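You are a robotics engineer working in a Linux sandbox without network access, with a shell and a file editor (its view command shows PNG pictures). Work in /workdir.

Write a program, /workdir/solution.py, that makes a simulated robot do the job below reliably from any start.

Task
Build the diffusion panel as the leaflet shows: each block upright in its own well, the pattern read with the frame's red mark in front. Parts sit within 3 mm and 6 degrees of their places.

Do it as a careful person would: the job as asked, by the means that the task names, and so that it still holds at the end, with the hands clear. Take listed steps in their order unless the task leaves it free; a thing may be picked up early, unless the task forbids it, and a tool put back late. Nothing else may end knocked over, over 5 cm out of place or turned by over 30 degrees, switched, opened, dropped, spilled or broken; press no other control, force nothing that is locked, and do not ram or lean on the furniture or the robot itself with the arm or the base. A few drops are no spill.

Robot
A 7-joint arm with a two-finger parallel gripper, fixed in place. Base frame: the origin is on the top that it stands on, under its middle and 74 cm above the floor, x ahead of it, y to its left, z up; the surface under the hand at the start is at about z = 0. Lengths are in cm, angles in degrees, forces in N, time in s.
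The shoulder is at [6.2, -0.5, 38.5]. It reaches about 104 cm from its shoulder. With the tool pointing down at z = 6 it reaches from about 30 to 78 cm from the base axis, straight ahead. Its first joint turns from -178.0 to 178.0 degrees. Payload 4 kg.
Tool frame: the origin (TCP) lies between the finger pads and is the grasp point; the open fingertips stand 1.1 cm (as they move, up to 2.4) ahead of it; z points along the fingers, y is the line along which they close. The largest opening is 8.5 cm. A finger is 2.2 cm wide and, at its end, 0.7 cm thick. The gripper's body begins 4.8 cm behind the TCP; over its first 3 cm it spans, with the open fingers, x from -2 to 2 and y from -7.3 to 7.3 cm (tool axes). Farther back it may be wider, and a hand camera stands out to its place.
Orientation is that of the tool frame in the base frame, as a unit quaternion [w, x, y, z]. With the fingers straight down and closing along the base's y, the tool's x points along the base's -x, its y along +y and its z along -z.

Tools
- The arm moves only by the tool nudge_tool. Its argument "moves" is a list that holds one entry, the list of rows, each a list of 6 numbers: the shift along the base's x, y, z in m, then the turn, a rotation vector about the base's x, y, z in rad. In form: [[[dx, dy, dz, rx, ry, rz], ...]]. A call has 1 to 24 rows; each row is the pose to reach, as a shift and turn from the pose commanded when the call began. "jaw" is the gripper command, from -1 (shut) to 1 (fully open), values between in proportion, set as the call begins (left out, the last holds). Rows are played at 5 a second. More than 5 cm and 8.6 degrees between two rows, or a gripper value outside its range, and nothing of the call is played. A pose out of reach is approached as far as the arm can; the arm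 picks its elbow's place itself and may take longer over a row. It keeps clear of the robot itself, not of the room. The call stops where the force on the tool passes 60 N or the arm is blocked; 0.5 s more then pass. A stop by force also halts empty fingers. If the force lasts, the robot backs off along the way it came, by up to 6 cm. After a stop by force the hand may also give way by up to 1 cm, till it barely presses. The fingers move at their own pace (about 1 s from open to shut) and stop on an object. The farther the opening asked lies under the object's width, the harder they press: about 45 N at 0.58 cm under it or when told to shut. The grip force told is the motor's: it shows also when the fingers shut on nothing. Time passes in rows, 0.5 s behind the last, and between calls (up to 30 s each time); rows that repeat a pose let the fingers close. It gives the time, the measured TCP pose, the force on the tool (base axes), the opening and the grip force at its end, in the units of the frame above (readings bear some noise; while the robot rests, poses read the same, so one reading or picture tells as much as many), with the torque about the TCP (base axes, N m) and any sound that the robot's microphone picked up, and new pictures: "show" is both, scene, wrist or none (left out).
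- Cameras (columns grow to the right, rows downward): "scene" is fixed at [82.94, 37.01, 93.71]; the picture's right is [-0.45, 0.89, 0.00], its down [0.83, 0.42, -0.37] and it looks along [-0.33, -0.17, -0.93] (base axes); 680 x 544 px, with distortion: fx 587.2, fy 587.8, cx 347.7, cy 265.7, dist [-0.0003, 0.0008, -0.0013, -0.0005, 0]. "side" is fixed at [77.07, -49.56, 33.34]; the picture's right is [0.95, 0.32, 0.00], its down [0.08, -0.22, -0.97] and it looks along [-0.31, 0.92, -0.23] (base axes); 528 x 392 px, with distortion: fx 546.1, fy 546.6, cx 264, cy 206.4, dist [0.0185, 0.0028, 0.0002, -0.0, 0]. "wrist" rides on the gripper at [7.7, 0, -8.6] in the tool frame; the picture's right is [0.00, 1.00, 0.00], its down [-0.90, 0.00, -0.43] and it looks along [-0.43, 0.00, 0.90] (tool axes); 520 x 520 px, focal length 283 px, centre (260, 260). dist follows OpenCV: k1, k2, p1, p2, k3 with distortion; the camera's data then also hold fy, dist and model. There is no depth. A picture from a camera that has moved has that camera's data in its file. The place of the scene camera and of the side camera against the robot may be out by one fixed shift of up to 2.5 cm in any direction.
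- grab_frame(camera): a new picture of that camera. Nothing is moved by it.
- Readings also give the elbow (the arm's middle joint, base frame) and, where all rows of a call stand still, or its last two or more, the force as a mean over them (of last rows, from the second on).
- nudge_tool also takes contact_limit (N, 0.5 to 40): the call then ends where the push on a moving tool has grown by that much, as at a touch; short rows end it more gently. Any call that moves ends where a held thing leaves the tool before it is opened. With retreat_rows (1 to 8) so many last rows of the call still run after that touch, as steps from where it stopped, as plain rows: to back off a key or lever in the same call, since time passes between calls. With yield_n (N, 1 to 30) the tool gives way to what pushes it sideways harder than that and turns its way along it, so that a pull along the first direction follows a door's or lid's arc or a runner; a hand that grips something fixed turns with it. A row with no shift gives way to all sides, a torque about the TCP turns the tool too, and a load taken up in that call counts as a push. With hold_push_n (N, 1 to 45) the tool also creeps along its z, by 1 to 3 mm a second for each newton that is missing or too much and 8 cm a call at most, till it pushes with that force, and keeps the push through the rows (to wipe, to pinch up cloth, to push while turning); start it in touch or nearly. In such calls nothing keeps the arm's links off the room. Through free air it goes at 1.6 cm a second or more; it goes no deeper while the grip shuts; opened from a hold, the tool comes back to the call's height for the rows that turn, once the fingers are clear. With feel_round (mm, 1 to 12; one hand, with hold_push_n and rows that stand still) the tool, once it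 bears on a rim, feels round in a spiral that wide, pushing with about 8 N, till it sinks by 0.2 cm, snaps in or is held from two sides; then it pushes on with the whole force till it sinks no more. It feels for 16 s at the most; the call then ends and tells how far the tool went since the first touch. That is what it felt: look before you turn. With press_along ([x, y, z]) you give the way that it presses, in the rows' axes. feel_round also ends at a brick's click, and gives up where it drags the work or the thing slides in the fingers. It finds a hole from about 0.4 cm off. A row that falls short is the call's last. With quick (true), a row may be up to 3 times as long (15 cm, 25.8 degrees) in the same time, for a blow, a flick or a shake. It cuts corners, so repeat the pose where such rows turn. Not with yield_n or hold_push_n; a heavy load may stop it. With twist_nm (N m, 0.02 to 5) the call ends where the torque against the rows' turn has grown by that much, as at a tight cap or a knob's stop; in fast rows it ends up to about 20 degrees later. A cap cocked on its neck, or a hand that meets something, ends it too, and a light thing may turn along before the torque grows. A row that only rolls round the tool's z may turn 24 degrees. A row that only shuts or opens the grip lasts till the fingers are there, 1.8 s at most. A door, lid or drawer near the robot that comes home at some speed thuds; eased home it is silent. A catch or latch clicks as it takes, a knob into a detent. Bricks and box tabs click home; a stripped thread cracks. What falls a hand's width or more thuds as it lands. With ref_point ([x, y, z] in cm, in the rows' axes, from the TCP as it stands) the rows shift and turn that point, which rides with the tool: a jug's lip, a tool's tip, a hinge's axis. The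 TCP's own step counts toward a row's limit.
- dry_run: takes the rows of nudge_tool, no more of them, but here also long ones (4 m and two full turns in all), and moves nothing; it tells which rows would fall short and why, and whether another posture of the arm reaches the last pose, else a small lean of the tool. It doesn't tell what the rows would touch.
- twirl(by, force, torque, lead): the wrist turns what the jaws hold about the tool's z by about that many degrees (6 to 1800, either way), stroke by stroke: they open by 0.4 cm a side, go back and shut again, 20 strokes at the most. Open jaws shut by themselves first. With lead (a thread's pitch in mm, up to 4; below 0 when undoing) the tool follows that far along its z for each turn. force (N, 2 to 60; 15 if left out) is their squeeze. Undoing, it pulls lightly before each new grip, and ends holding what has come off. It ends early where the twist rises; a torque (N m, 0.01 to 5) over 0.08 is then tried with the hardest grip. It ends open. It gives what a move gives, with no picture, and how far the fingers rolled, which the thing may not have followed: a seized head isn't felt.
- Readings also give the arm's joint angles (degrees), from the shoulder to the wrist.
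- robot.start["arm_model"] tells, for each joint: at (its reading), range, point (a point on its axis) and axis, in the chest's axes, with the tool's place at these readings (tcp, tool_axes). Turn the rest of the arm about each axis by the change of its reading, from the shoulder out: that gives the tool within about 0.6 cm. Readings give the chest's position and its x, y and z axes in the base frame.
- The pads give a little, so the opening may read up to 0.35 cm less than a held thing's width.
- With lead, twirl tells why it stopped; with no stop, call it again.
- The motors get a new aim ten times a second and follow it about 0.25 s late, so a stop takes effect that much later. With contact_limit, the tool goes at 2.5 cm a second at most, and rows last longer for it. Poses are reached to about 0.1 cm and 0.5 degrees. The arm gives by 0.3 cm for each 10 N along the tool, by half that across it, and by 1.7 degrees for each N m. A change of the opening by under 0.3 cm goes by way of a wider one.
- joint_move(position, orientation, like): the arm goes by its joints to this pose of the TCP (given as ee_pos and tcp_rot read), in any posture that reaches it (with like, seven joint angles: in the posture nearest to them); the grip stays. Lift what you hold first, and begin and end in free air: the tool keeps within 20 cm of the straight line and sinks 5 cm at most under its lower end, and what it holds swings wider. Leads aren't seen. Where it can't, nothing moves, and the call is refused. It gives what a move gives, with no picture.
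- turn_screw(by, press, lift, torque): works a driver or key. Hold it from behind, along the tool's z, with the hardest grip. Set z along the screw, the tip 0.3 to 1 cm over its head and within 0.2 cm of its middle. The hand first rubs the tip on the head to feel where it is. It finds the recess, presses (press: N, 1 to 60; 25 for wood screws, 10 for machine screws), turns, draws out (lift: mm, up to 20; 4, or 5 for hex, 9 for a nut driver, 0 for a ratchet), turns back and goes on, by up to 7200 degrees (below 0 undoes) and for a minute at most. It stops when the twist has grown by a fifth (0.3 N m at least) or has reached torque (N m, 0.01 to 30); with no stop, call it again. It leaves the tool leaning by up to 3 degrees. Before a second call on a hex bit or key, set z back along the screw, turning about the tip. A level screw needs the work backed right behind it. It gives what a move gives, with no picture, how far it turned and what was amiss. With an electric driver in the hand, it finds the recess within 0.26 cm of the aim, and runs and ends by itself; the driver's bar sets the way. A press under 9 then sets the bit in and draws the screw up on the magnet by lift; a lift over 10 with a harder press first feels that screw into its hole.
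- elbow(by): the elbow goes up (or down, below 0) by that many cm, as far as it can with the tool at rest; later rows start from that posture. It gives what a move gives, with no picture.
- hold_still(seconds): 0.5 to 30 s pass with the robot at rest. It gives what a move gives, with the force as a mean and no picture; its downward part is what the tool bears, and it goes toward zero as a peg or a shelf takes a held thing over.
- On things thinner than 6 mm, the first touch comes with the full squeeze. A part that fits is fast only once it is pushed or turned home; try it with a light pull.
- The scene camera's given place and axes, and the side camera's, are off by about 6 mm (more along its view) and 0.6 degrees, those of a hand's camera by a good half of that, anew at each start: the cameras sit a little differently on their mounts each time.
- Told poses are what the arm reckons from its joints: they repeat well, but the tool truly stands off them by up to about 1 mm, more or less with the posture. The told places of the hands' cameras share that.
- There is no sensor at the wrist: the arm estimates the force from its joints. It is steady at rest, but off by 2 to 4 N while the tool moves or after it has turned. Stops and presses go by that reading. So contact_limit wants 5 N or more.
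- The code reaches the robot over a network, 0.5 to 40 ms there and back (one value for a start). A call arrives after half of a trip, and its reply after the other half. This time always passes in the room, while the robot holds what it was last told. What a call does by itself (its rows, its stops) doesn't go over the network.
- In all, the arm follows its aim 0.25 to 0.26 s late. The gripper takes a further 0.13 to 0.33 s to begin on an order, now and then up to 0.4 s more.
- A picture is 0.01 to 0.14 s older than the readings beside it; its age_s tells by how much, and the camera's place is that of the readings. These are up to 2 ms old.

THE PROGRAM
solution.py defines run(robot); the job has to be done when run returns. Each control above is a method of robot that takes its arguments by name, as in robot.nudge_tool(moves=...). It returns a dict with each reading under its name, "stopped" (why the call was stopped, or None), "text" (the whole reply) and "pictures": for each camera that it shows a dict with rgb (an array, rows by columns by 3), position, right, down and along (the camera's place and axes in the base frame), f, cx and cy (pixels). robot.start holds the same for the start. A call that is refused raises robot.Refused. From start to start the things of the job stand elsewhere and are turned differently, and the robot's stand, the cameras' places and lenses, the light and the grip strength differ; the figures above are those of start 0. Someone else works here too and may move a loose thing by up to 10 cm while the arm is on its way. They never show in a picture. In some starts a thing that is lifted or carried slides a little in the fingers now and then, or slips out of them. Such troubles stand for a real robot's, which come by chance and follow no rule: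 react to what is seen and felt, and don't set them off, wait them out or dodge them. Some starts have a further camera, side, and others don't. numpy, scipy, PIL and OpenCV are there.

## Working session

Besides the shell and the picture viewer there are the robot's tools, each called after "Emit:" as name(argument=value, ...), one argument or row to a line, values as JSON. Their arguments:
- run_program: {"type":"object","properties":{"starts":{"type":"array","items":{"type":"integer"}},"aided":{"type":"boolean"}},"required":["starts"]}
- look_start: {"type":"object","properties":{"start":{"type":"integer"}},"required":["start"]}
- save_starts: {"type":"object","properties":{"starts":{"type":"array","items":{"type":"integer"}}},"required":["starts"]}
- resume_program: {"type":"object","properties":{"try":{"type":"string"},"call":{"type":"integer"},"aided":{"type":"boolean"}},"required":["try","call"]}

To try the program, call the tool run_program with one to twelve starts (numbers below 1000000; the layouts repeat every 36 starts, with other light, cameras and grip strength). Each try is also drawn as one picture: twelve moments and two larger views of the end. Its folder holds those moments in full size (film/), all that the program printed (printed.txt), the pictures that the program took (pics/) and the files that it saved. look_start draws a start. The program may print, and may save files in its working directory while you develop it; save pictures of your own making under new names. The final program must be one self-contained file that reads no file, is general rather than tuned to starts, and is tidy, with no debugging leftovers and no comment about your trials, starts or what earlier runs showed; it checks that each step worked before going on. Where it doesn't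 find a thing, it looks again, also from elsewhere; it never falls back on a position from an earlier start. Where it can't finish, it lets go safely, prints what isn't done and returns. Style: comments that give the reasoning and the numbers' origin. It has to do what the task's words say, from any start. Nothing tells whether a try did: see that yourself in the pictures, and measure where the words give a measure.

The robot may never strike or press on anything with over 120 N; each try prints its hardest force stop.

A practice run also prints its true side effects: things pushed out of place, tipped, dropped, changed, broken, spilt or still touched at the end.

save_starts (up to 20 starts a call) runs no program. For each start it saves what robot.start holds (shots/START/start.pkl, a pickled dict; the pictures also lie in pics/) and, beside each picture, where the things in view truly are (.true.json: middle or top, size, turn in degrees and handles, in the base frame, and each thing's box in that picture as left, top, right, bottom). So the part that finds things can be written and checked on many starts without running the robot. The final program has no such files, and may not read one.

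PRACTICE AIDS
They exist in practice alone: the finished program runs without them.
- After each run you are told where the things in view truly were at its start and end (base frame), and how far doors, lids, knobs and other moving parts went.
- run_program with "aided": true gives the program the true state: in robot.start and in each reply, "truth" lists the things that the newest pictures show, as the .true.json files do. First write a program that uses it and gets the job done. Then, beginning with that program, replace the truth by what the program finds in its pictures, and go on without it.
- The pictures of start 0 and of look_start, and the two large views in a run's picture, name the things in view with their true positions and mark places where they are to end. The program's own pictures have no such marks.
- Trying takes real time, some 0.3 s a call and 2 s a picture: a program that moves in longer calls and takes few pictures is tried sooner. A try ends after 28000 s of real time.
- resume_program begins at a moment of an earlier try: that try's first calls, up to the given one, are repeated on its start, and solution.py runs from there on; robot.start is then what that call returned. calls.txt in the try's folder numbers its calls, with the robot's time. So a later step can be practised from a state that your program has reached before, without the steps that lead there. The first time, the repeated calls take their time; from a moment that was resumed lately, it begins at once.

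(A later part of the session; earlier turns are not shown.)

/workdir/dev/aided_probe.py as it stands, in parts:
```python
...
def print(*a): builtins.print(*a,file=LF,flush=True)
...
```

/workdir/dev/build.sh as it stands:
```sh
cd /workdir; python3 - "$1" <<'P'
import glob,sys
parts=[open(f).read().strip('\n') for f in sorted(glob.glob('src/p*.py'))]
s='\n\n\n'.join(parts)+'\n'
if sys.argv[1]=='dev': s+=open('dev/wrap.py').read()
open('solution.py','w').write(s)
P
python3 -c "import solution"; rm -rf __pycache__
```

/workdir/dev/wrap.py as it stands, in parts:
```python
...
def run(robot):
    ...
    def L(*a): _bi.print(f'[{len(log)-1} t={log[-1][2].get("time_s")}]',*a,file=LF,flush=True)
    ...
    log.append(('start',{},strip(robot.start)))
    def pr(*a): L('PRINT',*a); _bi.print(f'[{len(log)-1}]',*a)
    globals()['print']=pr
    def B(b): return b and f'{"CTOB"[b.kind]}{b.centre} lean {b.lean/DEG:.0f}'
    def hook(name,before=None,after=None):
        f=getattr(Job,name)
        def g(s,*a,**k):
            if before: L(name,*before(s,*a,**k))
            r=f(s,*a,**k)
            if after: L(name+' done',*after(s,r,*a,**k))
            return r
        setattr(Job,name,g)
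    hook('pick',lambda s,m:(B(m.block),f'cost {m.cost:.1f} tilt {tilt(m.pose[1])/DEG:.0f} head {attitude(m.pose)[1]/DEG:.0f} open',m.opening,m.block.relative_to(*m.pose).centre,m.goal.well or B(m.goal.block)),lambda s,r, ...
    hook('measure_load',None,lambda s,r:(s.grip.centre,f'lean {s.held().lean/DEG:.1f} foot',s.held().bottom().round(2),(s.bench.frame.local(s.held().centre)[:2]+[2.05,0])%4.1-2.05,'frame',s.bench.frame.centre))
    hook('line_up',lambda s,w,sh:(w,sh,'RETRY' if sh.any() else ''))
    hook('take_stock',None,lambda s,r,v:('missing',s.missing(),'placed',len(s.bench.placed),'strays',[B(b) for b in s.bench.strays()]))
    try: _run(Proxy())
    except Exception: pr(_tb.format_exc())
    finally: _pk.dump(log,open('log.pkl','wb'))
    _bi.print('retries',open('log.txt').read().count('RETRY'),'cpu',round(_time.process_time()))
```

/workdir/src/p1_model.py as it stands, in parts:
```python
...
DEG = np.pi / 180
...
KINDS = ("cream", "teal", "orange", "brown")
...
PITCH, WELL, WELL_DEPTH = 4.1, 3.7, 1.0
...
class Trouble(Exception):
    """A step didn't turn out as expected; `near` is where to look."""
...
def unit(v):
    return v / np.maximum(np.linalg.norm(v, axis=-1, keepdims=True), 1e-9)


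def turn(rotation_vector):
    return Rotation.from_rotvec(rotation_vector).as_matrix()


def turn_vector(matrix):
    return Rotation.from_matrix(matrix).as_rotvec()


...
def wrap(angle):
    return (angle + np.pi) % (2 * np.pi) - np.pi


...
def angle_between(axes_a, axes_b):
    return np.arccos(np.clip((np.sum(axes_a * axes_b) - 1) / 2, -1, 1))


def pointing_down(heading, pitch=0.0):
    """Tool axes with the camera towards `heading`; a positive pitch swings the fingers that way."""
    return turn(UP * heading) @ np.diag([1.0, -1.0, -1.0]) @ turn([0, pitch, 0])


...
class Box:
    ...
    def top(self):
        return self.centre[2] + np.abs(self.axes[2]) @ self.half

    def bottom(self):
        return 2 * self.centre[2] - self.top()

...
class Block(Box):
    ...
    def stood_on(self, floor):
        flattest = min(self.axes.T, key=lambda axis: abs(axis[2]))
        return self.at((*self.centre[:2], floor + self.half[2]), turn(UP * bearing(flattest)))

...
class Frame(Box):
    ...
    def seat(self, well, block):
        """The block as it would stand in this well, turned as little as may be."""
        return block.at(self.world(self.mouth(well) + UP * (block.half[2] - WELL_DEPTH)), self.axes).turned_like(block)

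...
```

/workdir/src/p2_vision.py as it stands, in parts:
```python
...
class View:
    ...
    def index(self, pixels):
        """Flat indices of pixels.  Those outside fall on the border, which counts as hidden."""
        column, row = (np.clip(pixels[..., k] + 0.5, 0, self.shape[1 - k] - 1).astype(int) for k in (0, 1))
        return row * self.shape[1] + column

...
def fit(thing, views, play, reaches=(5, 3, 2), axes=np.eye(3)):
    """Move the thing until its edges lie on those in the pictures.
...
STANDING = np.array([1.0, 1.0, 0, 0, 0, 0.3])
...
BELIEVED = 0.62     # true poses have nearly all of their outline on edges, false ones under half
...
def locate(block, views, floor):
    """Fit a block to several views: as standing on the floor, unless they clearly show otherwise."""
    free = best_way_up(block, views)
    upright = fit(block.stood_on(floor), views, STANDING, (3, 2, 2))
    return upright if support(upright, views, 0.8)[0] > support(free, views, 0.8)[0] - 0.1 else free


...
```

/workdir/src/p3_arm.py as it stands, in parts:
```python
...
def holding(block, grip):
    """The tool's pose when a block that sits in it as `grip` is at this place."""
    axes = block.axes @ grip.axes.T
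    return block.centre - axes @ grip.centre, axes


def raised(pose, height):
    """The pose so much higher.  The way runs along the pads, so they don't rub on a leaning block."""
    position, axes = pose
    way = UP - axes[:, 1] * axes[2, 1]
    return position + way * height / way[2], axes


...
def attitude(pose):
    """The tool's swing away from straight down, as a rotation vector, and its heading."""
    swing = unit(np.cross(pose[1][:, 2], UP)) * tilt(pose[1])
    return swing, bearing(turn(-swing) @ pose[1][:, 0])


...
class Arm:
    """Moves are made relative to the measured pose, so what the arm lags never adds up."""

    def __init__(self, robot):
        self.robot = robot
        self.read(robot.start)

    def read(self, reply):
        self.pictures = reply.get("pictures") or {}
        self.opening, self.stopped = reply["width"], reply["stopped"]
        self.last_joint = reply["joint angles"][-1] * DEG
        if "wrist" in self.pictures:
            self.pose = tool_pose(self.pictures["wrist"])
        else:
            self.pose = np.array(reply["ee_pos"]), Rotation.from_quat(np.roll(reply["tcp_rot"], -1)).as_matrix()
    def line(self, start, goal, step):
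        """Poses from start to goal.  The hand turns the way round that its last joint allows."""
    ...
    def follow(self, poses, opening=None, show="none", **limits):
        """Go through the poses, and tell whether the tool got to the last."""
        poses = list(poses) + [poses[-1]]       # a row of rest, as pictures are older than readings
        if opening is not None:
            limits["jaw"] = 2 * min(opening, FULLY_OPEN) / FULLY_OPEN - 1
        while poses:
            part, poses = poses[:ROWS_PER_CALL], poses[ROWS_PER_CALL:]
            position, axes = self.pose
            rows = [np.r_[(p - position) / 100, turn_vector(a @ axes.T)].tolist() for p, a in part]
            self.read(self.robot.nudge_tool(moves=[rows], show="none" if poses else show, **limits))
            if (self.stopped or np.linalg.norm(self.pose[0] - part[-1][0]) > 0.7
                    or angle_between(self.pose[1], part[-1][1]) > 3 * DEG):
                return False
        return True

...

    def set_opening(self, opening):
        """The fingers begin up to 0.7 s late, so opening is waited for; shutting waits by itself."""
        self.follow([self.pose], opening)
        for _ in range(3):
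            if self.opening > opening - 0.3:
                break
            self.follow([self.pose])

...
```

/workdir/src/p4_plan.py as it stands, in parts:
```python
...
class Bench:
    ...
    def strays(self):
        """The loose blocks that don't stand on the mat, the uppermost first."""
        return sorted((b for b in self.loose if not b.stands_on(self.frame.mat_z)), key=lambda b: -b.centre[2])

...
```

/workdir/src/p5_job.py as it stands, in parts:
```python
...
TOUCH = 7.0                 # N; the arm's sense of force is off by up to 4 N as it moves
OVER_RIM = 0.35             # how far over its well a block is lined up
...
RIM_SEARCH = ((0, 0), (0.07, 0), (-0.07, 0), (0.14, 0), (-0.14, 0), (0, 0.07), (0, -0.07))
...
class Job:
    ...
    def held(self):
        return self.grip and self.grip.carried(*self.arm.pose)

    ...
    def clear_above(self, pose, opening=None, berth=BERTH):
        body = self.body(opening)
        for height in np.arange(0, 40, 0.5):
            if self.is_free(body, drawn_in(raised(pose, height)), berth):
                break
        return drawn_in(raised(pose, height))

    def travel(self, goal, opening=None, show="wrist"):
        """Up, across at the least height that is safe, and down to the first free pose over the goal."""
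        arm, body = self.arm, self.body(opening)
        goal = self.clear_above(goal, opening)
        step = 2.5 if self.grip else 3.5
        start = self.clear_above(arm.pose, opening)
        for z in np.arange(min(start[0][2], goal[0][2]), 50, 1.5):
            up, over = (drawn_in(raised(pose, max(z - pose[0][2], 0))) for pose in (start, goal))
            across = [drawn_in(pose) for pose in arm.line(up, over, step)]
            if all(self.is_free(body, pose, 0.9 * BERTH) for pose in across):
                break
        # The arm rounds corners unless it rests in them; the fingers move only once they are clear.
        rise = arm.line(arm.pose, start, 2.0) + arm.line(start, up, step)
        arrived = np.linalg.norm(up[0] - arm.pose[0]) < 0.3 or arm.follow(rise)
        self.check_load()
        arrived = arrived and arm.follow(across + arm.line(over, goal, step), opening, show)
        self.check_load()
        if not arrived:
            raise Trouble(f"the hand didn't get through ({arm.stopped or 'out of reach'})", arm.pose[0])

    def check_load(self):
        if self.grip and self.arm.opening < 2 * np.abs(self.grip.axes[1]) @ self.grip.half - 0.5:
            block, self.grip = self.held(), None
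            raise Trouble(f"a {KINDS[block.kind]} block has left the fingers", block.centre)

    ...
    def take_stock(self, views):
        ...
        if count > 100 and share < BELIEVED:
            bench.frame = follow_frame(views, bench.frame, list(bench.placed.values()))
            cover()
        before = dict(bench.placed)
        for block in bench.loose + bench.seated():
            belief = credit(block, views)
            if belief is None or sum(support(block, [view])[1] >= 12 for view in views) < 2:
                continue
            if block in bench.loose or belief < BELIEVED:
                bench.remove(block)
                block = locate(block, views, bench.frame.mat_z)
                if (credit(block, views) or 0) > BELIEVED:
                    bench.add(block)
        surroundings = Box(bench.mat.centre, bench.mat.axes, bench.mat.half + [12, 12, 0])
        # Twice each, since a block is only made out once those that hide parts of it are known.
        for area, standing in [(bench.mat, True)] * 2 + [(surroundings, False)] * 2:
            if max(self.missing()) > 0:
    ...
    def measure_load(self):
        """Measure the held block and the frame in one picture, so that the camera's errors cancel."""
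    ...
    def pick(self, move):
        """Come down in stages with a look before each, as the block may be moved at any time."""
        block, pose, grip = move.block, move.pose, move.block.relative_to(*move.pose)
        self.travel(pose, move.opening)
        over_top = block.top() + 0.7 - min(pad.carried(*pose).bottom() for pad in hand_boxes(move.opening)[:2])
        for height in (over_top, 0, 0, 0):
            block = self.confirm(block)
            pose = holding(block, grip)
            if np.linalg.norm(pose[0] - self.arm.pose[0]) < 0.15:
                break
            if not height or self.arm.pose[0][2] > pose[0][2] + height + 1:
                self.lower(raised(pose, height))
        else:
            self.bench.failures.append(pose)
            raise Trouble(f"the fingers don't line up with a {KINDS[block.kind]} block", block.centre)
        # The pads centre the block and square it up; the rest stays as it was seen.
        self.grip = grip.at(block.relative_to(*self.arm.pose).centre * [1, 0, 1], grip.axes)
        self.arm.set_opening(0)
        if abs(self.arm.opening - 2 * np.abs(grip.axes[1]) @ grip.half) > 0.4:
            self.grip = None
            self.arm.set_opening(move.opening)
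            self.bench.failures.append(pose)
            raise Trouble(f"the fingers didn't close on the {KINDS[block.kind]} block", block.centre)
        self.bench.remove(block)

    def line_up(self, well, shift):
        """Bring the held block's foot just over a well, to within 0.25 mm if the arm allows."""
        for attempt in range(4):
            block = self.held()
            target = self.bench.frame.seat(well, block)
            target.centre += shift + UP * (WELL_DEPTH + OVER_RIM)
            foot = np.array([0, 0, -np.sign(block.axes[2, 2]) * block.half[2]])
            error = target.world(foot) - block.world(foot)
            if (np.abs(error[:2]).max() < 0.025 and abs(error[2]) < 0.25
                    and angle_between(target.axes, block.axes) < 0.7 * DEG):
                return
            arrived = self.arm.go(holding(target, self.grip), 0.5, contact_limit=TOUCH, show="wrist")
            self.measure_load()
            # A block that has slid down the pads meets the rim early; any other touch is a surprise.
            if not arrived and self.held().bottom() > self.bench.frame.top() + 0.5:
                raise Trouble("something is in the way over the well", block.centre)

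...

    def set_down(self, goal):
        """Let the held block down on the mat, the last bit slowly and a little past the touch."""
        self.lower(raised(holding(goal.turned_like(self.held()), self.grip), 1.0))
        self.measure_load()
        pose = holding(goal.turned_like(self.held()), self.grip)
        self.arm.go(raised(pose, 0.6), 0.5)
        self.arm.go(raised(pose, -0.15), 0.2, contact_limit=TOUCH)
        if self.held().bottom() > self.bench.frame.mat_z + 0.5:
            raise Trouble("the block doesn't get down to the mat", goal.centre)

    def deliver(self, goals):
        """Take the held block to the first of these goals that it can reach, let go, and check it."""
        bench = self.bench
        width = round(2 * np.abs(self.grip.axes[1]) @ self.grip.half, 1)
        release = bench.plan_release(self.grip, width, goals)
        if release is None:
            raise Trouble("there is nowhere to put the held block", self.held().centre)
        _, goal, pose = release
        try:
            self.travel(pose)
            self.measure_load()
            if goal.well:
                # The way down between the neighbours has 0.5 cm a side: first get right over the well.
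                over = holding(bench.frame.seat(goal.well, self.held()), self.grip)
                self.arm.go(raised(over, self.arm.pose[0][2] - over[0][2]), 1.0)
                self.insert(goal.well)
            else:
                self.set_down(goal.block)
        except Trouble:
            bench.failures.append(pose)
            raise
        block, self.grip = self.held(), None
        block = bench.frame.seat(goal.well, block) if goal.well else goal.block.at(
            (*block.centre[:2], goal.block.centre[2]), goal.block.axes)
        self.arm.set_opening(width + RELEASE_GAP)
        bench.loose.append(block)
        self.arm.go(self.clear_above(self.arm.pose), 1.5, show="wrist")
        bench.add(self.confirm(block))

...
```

```bash
cd /workdir && python3 - <<'E'
s=open('src/p3_arm.py').read()
s=s.replace('''    """Moves are made relative to the measured pose, so what the arm lags never adds up."""

    def __init__(self, robot):
        self.robot = robot
        self.read(robot.start)
''','''    """`pose` is where the tool is measured to be, `aim` where it was told to be; rows start from that."""

    def __init__(self, robot):
        self.robot = robot
        self.read(robot.start)
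        self.aim = self.pose
''')
a=s.index("            position, axes = self.pose\n            rows"); b=s.index("    def set_opening")
s=s[:a]+'''            position, axes = self.aim
            rows = [np.r_[(p - position) / 100, turn_vector(a @ axes.T)].tolist() for p, a in part]
            self.read(self.robot.nudge_tool(moves=[rows], show="none" if poses else show, **limits))
            if not self.track_aim(part[-1]):
                return False
        return True

    def track_aim(self, goal):
        """Work out the aim after a call, and tell whether it is the goal."""
        position, axes = goal
        if self.stopped:        # the aim stays on its line, as far as the tool got
            way = unit(goal[0] - self.aim[0])
            position = position + way * ((self.pose[0] - position) @ way)
        shift, rotation = self.pose[0] - position, turn_vector(self.pose[1] @ axes.T)
        on_course = np.linalg.norm(shift) < 0.5 and np.linalg.norm(rotation) < 2 * DEG
        # The tool settles anywhere within 0.5 mm of its aim, so readings only correct that by degrees.
        trust = 1 if not on_course else 0.25 if "wrist" in self.pictures and not self.stopped else 0
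        self.aim = position + trust * shift, turn(turn_vector(turn(trust * rotation) @ axes))
        return on_course and not self.stopped

    def go(self, goal, step, **options):
        return self.follow(self.line(self.aim, goal, step), **options)

'''+s[b:]
s=s.replace("self.follow([self.pose]","self.follow([self.aim]")
open('src/p3_arm.py','w').write(s)

s=open('src/p2_vision.py').read()
s=s.replace('''    upright = fit(block.stood_on(floor), views, STANDING, (3, 2, 2))
''','''    if free.lean < 5 * DEG and abs(free.centre[2] - free.half[2] - floor) < 0.55:
        return fit(free.stood_on(floor), views, STANDING, (3, 2, 2))
    upright = fit(block.stood_on(floor), views, STANDING, (3, 2, 2))
''')
open('src/p2_vision.py','w').write(s)

s=open('src/p5_job.py').read()
a=s.index("    def line_up"); b=s.index("    def set_down")
s=s[:a]+'''    def seated_pose(self, well):
        return holding(self.bench.frame.seat(well, self.held()), self.grip)

    def line_up(self, well):
        """Bring the held block upright and square to just over its well, and measure it there."""
        for _ in range(4):
            arrived = self.arm.go(raised(self.seated_pose(well), WELL_DEPTH + OVER_RIM), 0.5,
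                                  contact_limit=TOUCH + 1, show="wrist")
            self.measure_load()
            # A block that has slid down the pads meets the rim early; any other touch is a surprise.
            if not arrived and self.held().bottom() > self.bench.frame.top() + 0.5:
                raise Trouble("something is in the way over the well", self.held().centre)
            position, axes = raised(self.seated_pose(well), WELL_DEPTH + OVER_RIM)
            if np.linalg.norm(position - self.arm.aim[0]) < 0.25 and angle_between(axes, self.arm.aim[1]) < DEG:
                return

    def insert(self, well):
        """Let the block down into its well.  It is in once its foot is seen well below the rim."""
        arm = self.arm
        for shift in RIM_SEARCH:
            self.line_up(well)
            position, axes = self.seated_pose(well)
            seated = position + pointing_down(attitude(arm.aim)[1]) @ [*shift, 0], axes
            over = raised(seated, WELL_DEPTH + OVER_RIM)
            arm.follow([over, over] + arm.line(over, seated, 0.2), contact_limit=TOUCH, show="wrist")
            self.measure_load()
            sunk = self.bench.frame.top() - self.held().bottom()
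            if sunk > 0.6 * WELL_DEPTH:
                return
            arm.go(raised(arm.aim, max(sunk, 0) + OVER_RIM), 0.5)
        raise Trouble("the block won't go into its well", self.held().centre)

'''+s[b:]
s=s.replace('''                over = holding(bench.frame.seat(goal.well, self.held()), self.grip)
                self.arm.go(raised(over, self.arm.pose[0][2] - over[0][2]), 1.0)
''','''                seated = self.seated_pose(goal.well)
                self.arm.go(raised(seated, self.arm.aim[0][2] - seated[0][2]), 1.0)
''')
s=s.replace("start = self.clear_above(arm.pose, opening)","start = self.clear_above(arm.aim, opening)").replace("arm.line(arm.pose, start, 2.0)","arm.line(arm.aim, start, 2.0)").replace("np.linalg.norm(up[0] - arm.pose[0]) < 0.3","np.linalg.norm(up[0] - arm.aim[0]) < 0.3")
s=s.replace("self.arm.go(self.clear_above(self.arm.pose), 1.5","self.arm.go(self.clear_above(self.arm.aim), 1.5")
s=s.replace("            if block in bench.loose or belief < BELIEVED:","            if block in bench.strays() or belief < (0.8 if block in bench.loose else BELIEVED):")
s=s.replace('f"a {KINDS','f"the {KINDS').replace("line up with a {KINDS","line up with the {KINDS")
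open('src/p5_job.py','w').write(s)
s=open('dev/wrap.py').read()
s=s.replace("""hook('line_up',lambda s,w,sh:(w,sh,'RETRY' if sh.any() else ''))""","""hook('line_up',lambda s,w:(w,)); hook('insert',lambda s,w:(w,))""")
s=s.replace("open('log.txt').read().count('RETRY')","(lambda t:t.count('line_up')-t.count('insert'))(open('log.txt').read())")
s=s.replace("""    def pr(*a): L('PRINT',*a); _bi.print(f'[{len(log)-1}]',*a)""","""    said=[]
    def pr(*a):
        L('PRINT',*a); said.append(a)
        if len(said)<9 or not a[0].startswith('Look'): _bi.print(f'[{len(log)-1}]',a[0].replace('Looking again, as ','')[:70] if a[0].startswith('Look') else a[0])""")
open('dev/wrap.py','w').write(s)
E
bash dev/build.sh dev; for s in 17 35; do grep -h -E "PRINT|take_stock|pick [CTOB]" runs/008_start$s/log.txt | grep -v "get through" | cut -c1-200; done
```

```text
[12 t=36.4] take_stock done missing [0, 0, 0, 0] placed 0 strays ['O[51.98 -6.55  4.37] lean 8']
[12 t=36.4] pick O[51.98 -6.55  4.37] lean 8 cost 0.6 tilt 8 head 5 open 5.2 [ 0.   -0.    3.12] O[56.29 -6.38  4.3 ] lean 0
[15 t=50.9] PRINT Looking again, as a orange block isn't where it was.
[21 t=63.7] take_stock done missing [0, 0, 0, 0] placed 0 strays ['O[51.95 -6.21  4.3 ] lean 4']
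[21 t=63.7] pick O[51.95 -6.21  4.3 ] lean 4 cost 0.3 tilt 4 head 3 open 5.2 [0.   0.   3.12] O[56.29 -6.38  4.3 ] lean 0
[37 t=94.8] take_stock done missing [0, 0, 0, 0] placed 0 strays []
[37 t=94.8] pick C[50.99  9.37  2.3 ] lean 0 cost 3.3 tilt 0 head 34 open 5.2 [0.   0.   2.72] (0, 2)
[51 t=121.5] pick C[52.25 45.14  2.3 ] lean 0 cost 3.1 tilt 0 head 1 open 5.2 [0.   0.   2.72] (1, 1)
[65 t=147.0] pick C[59.29  9.08  2.3 ] lean 0 cost 1.3 tilt 0 head -3 open 5.2 [0.   0.   2.22] (1, 4)
[79 t=172.0] pick C[59.27 45.14  2.3 ] lean 0 cost 1.8 tilt 0 head -88 open 5.2 [0.   0.   2.22] (2, 3)
[93 t=198.9] pick C[60.41  1.59  2.3 ] lean 0 cost 1.5 tilt 0 head 36 open 5.2 [0.   0.   2.22] (3, 0)
[121 t=241.1] pick T[45.3   9.08  3.3 ] lean 0 cost 3.1 tilt 0 head -3 open 5.2 [0.   0.   3.72] (0, 0)
[135 t=265.0] pick T[45.25 45.12  3.3 ] lean 0 cost 3.2 tilt 0 head -4 open 5.2 [0.   0.   3.72] (0, 4)
[191 t=335.5] PRINT Looking again, as the block won't go into its well.
[197 t=346.5] take_stock done missing [0, 0, 0, 0] placed 6 strays []
[248 t=412.2] PRINT Looking again, as the block won't go into its well.
[255 t=425.7] take_stock done missing [0, 0, 0, 0] placed 6 strays []
[261 t=438.1] pick T[59.83  8.62  3.3 ] lean 0 cost 0.9 tilt 0 head -0 open 5.2 [0.   0.   2.12] (0, 4)
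[272 t=462.1] take_stock done missing [0, 0, 0, 0] placed 6 strays []
[281 t=477.5] pick T[52.22 52.05  3.3 ] lean 0 cost 4.0 tilt 0 head 89 open 5.2 [0.   0.   3.72] (1, 2)
[287 t=491.0] take_stock done missing [0, 0, 0, 0] placed 7 strays []
[287 t=491.0] pick T[52.23 52.02  3.3 ] lean 0 cost 3.6 tilt 0 head -90 open 5.2 [0.   0.   3.72] (1, 2)
[301 t=519.0] pick T[52.28  2.07  3.42] lean 0 cost 0.6 tilt 0 head -4 open 5.2 [ 0.   -0.    2.12] (3, 1)
[315 t=545.1] pick T[59.23 52.03  3.3 ] lean 0 cost 2.1 tilt 15 head -0 open 5.2 [-0.37  0.    2.31] (3, 3)
[358 t=605.5] pick O[38.24 45.02  4.3 ] lean 0 cost 0.9 tilt 0 head -86 open 5.2 [0.   0.   3.12] (0, 3)
[414 t=678.8] PRINT Looking again, as the block won't go into its well.
[420 t=691.4] take_stock done missing [0, 0, 0, 0] placed 9 strays ['C[40.6  26.83  4.23] lean 11']
[471 t=755.3] PRINT Looking again, as the block won't go into its well.
[477 t=767.9] take_stock done missing [0, 0, 0, 0] placed 9 strays ['C[40.61 26.83  3.85] lean 7']
[483 t=780.9] pick C[40.61 26.83  3.85] lean 7 cost 5.3 tilt 7 head 1 open 4.4 [-0.   -0.    2.72] C[42.79 44.62  2.3 ] lean 0
[499 t=814.7] take_stock done missing [0, 0, 0, 0] placed 9 strays []
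[499 t=814.7] pick C[42.67 44.7   2.3 ] lean 0 cost 3.6 tilt 0 head -90 open 5.2 [0.   0.   2.72] (0, 2)
[527 t=861.7] pick O[38.27  9.01  4.3 ] lean 0 cost 1.8 tilt 0 head -86 open 5.2 [0.   0.   4.22] (0, 3)
[541 t=888.1] pick O[51.5   7.06  4.3 ] lean 0 cost 0.0 tilt 0 head 1 open 5.2 [0.   0.   3.12] (1, 0)
[555 t=912.6] pick O[45.26 52.09  4.3 ] lean 0 cost 3.2 tilt 0 head -2 open 5.2 [0.   0.   4.72] (2, 1)
[611 t=987.8] PRINT Looking again, as the block won't go into its well.
[617 t=999.4] take_stock done missing [0, 0, 0, 0] placed 12 strays []
[623 t=1014.5] take_stock done missing [0, 0, 0, 0] placed 12 strays []
[629 t=1025.8] pick O[52.12  7.13  4.3 ] lean 0 cost 0.9 tilt 0 head -1 open 5.2 [0.   0.   3.12] (2, 1)
[640 t=1048.7] take_stock done missing [0, 0, 0, 0] placed 12 strays []
[649 t=1064.6] pick O[44.16  1.36  4.3 ] lean 0 cost 3.3 tilt 0 head -34 open 5.2 [0.   0.   4.72] (2, 4)
[663 t=1091.0] pick O[56.38 -6.37  4.39] lean 0 cost 0.5 tilt 0 head 0 open 5.2 [ 0.   -0.    3.12] (3, 2)
[668 t=1102.9] PRINT Looking again, as a orange block has left the fingers.
[673 t=1111.5] take_stock done missing [0, 0, 0, 0] placed 14 strays ['O[ 55.76 -14.64   2.41] lean 80']
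[673 t=1111.5] pick O[ 55.76 -14.64   2.41] lean 80 cost 7.2 tilt 35 head -76 open 5.2 [-0.62 -0.    1.52] O[56.29 -3.38  4.3 ] lean 0
[690 t=1159.0] take_stock done missing [0, 0, 0, 0] placed 14 strays []
[690 t=1159.0] pick O[56.31 -3.65  4.3 ] lean 0 cost 0.5 tilt 0 head 0 open 5.2 [0.   0.   3.12] (3, 2)
[696 t=1172.2] PRINT Looking again, as a orange block has left the fingers.
[701 t=1182.1] take_stock done missing [0, 0, 0, 0] placed 14 strays []
[701 t=1182.1] pick O[54.97  7.94  4.3 ] lean 0 cost 1.5 tilt 0 head 34 open 5.2 [0.   0.   4.22] (3, 2)
[715 t=1208.3] pick B[38.24  2.06  5.3 ] lean 0 cost 0.0 tilt 0 head -1 open 5.2 [0.   0.   4.12] (0, 1)
[729 t=1234.5] pick B[38.16 52.18  5.3 ] lean 0 cost 0.0 tilt 0 head 4 open 5.2 [0.   0.   4.12] (1, 3)
[743 t=1261.6] pick B[45.25 -4.98  5.3 ] lean 0 cost 0.0 tilt 0 head 2 open 5.2 [0.   0.   4.12] (3, 4)
[757 t=1289.7] pick B[52.24 59.03  5.3 ] lean 0 cost 3.4 tilt 15 head -0 open 5.2 [-1.03  0.    5.34] (2, 0)
[763 t=1301.1] PRINT Looking again, as a brown block has left the fingers.
[768 t=1310.1] take_stock done missing [0, 0, 0, 0] placed 18 strays []
[768 t=1310.1] pick B[51.93 54.33  5.3 ] lean 0 cost 3.9 tilt 15 head -0 open 5.2 [-1.03  0.    5.34] (2, 0)
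[782 t=1341.3] pick B[45.21 59.04  5.3 ] lean 0 cost 3.5 tilt 15 head 3 open 5.2 [-1.03 -0.    5.34] (2, 2)
[801 t=1379.1] take_stock done missing [0, 0, 0, 0] placed 20 strays []
[802 t=1386.4] PRINT The panel is built.
[12 t=37.0] take_stock done missing [0, 0, 1, 0] placed 0 strays []
[17 t=53.0] take_stock done missing [0, 0, 1, 0] placed 0 strays []
[24 t=70.1] take_stock done missing [0, 0, 0, 0] placed 0 strays []
[24 t=70.1] pick C[52.35 45.03  2.35] lean 0 cost 3.2 tilt 0 head 1 open 5.2 [0.   0.   2.72] (0, 2)
[45 t=105.9] pick C[52.36  9.03  2.35] lean 0 cost 3.2 tilt 0 head 2 open 5.2 [0.   0.   2.72] (1, 1)
[59 t=130.7] pick C[59.35 45.03  2.35] lean 0 cost 1.8 tilt 0 head -88 open 5.2 [0.   0.   2.22] (1, 4)
[73 t=158.1] pick C[59.36  9.02  2.35] lean 0 cost 1.4 tilt 0 head -3 open 5.2 [0.   0.   2.22] (2, 3)
[87 t=183.8] pick C[59.36  2.03  2.35] lean 0 cost 1.6 tilt 0 head -4 open 5.2 [0.   0.   2.22] (3, 0)
[101 t=209.0] pick T[45.34  9.03  3.35] lean 0 cost 0.9 tilt 0 head -3 open 4.4 [0.   0.   2.12] (0, 0)
[115 t=232.7] pick T[46.32 43.24  3.35] lean 0 cost 0.6 tilt 0 head -16 open 5.2 [0.   0.   2.12] (0, 4)
[130 t=259.1] pick T[52.34 52.04  3.35] lean 0 cost 3.7 tilt 0 head 90 open 5.2 [0.   0.   3.72] (1, 2)
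[144 t=285.6] pick T[52.36  2.03  3.35] lean 0 cost 3.5 tilt 0 head -3 open 5.2 [0.   0.   3.72] (3, 1)
[172 t=326.5] pick T[59.32 52.06  3.35] lean 0 cost 2.7 tilt 15 head 89 open 5.2 [-0.37  0.    2.31] (3, 3)
[178 t=340.7] PRINT Looking again, as a teal block has left the fingers.
[184 t=351.9] take_stock done missing [0, 0, 0, 0] placed 9 strays []
[184 t=351.9] pick T[56.16 42.76  3.35] lean 0 cost 0.5 tilt 0 head -3 open 5.2 [0.   0.   3.22] (3, 3)
[185 t=355.0] PRINT Looking again, as a teal block isn't where it was.
[190 t=364.2] take_stock done missing [0, 0, 0, 0] placed 9 strays []
[190 t=364.2] pick T[56.18 42.8   3.35] lean 0 cost 0.5 tilt 0 head -2 open 5.2 [0.   0.   3.22] (3, 3)
[191 t=366.9] PRINT Looking again, as a teal block isn't where it was.
[196 t=376.1] take_stock done missing [0, 0, 0, 0] placed 9 strays []
[196 t=376.1] pick T[56.18 42.79  3.35] lean 0 cost 0.5 tilt 0 head -3 open 5.2 [0.   0.   3.22] (3, 3)
[198 t=381.5] PRINT Looking again, as a teal block isn't where it was.
[204 t=392.1] take_stock done missing [0, 0, 0, 0] placed 9 strays []
[204 t=392.1] pick T[56.17 42.84  3.35] lean 0 cost 0.5 tilt 0 head -2 open 5.2 [0.   0.   3.22] (3, 3)
[205 t=394.8] PRINT Looking again, as a teal block isn't where it was.
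[210 t=403.9] take_stock done missing [0, 0, 0, 0] placed 9 strays ['T[56.22 43.43  2.66] lean 90']
[210 t=403.9] pick T[56.22 43.43  2.66] lean 90 cost 8.3 tilt 45 head 87 open 5.2 [-1.26  0.    2.44] T[56.24  8.74  3.35] lean 0
[227 t=450.1] take_stock done missing [0, 0, 0, 0] placed 9 strays []
[227 t=450.1] pick T[56.5   8.59  3.35] lean 0 cost 0.3 tilt 0 head -45 open 5.2 [0.   0.   2.12] (3, 3)
[241 t=478.1] pick O[38.33  8.99  4.35] lean 0 cost 0.9 tilt 0 head -87 open 5.2 [0.   0.   3.12] (0, 3)
[255 t=504.7] pick O[38.31 45.02  4.35] lean 0 cost 0.5 tilt 0 head -86 open 5.2 [0.   0.   3.12] (1, 0)
[269 t=531.8] pick O[46.24  0.33  4.35] lean 0 cost 2.9 tilt 0 head -76 open 5.2 [0.   0.   4.72] (2, 1)
[325 t=609.8] PRINT Looking again, as the block won't go into its well.
[331 t=621.4] take_stock done missing [0, 0, 0, 0] placed 11 strays []
[382 t=687.4] PRINT Looking again, as the block won't go into its well.
[388 t=700.2] take_stock done missing [0, 0, 0, 0] placed 11 strays []
[394 t=711.6] pick T[55.9  23.85  3.35] lean 0 cost 2.2 tilt 0 head -76 open 5.2 [0.   0.   3.22] (3, 1)
[396 t=716.2] PRINT Looking again, as a teal block isn't where it was.
[401 t=726.7] take_stock done missing [0, 0, 0, 0] placed 11 strays ['T[28.83 20.18  4.02] lean 76']
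[401 t=726.7] pick O[51.02  7.33  4.35] lean 0 cost 0.5 tilt 0 head 0 open 5.2 [0.   0.   3.12] (2, 1)
[420 t=788.0] take_stock done missing [0, 0, 1, 0] placed 12 strays ['T[28.83 20.18  4.02] lean 76']
[427 t=805.6] take_stock done missing [0, 0, 0, 0] placed 12 strays ['T[28.43 20.3   4.44] lean 73']
[427 t=805.6] pick O[45.34 52.03  4.35] lean 0 cost 3.2 tilt 0 head -1 open 5.2 [0.   0.   4.72] (2, 4)
[446 t=854.3] take_stock done missing [0, 1, 0, 0] placed 13 strays []
[453 t=870.8] take_stock done missing [0, 1, 0, 0] placed 13 strays []
[453 t=870.8] pick O[53.63 -3.87  4.35] lean 0 cost 0.5 tilt 0 head 28 open 5.2 [0.   0.   3.12] (3, 2)
[467 t=909.3] pick B[38.32  2.03  5.35] lean 0 cost 0.1 tilt 0 head -2 open 5.2 [0.   0.   4.12] (0, 1)
[523 t=985.4] PRINT Looking again, as the block won't go into its well.
[529 t=997.4] take_stock done missing [0, 1, 0, 0] placed 14 strays []
[536 t=1014.1] take_stock done missing [0, 1, 0, 0] placed 14 strays []
[583 t=1083.1] PRINT Looking again, as the frame isn't where it was.
[589 t=1096.0] take_stock done missing [0, 0, 0, 0] placed 14 strays []
[595 t=1117.3] pick O[49.51 16.71  5.85] lean 0 cost 0.1 tilt 0 head 16 open 5.2 [0.   0.   3.12] O[57.74  7.24  4.35] lean 0
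[607 t=1139.3] pick O[52.45 21.81  5.85] lean 0 cost 0.4 tilt 0 head -74 open 5.2 [0.   0.   3.12] O[54.74 -1.76  4.35] lean 0
[610 t=1148.7] PRINT Looking again, as the way down wasn't free (stopped in row 8: the force on the tool changed by as much as was asked; the commanded pose now lies on the row's line, as far along as
[616 t=1160.9] take_stock done missing [0, 1, 0, 0] placed 13 strays []
[623 t=1182.2] take_stock done missing [0, 0, 0, 0] placed 11 strays ['T[45.67 15.14  5.16] lean 12', 'C[57.44 18.93  4.63] lean 83', 'C[43.2  23.62  4.15] lean 14']
[623 t=1182.2] pick T[45.67 15.14  5.16] lean 12 cost 1.4 tilt 12 head 16 open 5.2 [0.   0.   2.12] T[45.74  4.24  3.35] lean 0
[639 t=1226.5] take_stock done missing [0, 0, 0, 0] placed 11 strays ['T[57.76 22.41  9.46] lean 24', 'C[43.28 23.63  4.21] lean 14']
[639 t=1226.5] pick T[57.76 22.41  9.46] lean 24 cost 1.9 tilt 24 head 16 open 5.2 [-0.    0.    2.12] T[57.74 -1.76  3.35] lean 0
[640 t=1232.2] PRINT Looking again, as a teal block isn't where it was.
[645 t=1242.2] take_stock done missing [0, 1, 1, 0] placed 11 strays ['C[43.34 23.63  4.25] lean 12']
[652 t=1272.2] take_stock done missing [0, 1, 0, 0] placed 11 strays ['O[58.14  7.32  4.36] lean 4', 'C[43.22 23.63  4.17] lean 13']
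[652 t=1272.2] pick O[58.14  7.32  4.36] lean 4 cost 0.3 tilt 4 head 1 open 5.2 [ 0.   -0.    3.12] O[57.74  7.24  4.35] lean 0
[668 t=1309.9] take_stock done missing [0, 1, 0, 0] placed 11 strays ['C[43.06 23.49  3.97] lean 89']
[675 t=1328.4] take_stock done missing [0, 1, 0, 0] placed 11 strays ['C[43.26 23.63  4.18] lean 13']
[675 t=1328.4] pick O[42.31 27.36  5.85] lean 0 cost 0.4 tilt 0 head -74 open 5.2 [0.   0.   3.12] O[54.74 -1.76  4.35] lean 0
[691 t=1379.8] take_stock done missing [0, 1, 0, 0] placed 9 strays ['O[55.11 26.9   6.77] lean 2', 'C[43.27 23.64  4.21] lean 12']
[698 t=1396.5] take_stock done missing [0, 1, 1, 0] placed 9 strays ['C[43.22 23.58  4.23] lean 16']
[698 t=1396.5] pick T[47.32 24.53  4.85] lean 0 cost 3.2 tilt 0 head 16 open 5.2 [0.   0.   3.72] T[63.74 -0.26  3.35] lean 0
[715 t=1448.4] take_stock done missing [0, 0, 0, 0] placed 8 strays ['O[56.74 27.37  7.54] lean 90', 'T[58.45 23.41  7.49] lean 66', 'C[43.27 23.62  4.25] lean 14']
[715 t=1448.4] pick O[56.74 27.37  7.54] lean 90 cost 11.4 tilt 30 head 16 open 5.2 [ 0.83 -0.    4.24] O[60.74 -7.76  4.35] lean 0
[716 t=1462.6] PRINT Looking again, as a orange block isn't where it was.
[721 t=1473.3] take_stock done missing [0, 1, 1, 0] placed 8 strays ['C[43.26 23.64  4.24] lean 12']
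[728 t=1506.0] take_stock done missing [0, 1, 1, 0] placed 8 strays ['C[43.25 23.62  4.24] lean 14']
[728 t=1506.0] pick C[43.25 23.62  4.24] lean 14 cost 2.5 tilt 2 head -73 open 5.2 [0.25 0.   2.44] C[51.74 44.74  2.35] lean 0
[744 t=1556.0] take_stock done missing [0, 1, 0, 0] placed 8 strays ['O[55.11 26.91  6.66] lean 1']
[751 t=1574.1] take_stock done missing [0, 1, 0, 0] placed 9 strays []
[751 t=1574.1] pick C[51.96 44.75  2.35] lean 0 cost 1.4 tilt 0 head 0 open 5.2 [0.   0.   2.22] (0, 2)
[765 t=1610.7] pick T[45.79  4.27  3.35] lean 0 cost 0.6 tilt 0 head -89 open 5.2 [0.   0.   2.12] (0, 0)
[771 t=1624.9] PRINT Looking again, as a teal block has left the fingers.
[787 t=1656.4] take_stock done missing [0, 1, 0, 0] placed 10 strays []
[794 t=1672.2] take_stock done missing [0, 1, 0, 0] placed 10 strays ['T[41.28  4.33  1.96] lean 1']
[794 t=1672.2] pick T[41.28  4.33  1.96] lean 1 cost 0.7 tilt 1 head 8 open 5.2 [-0.   -0.    2.12] T[44.24  4.24  3.35] lean 0
[797 t=1694.0] PRINT Looking again, as a teal block isn't where it was.
[837 t=1739.0] PRINT Not done: no block in the wells [(0, 0), (0, 1), (0, 3), (1, 0), (1, 2), (1, 3), (2, 0), (2, 2), (3, 1), (3, 4)] (row from the back, column from the left).
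```

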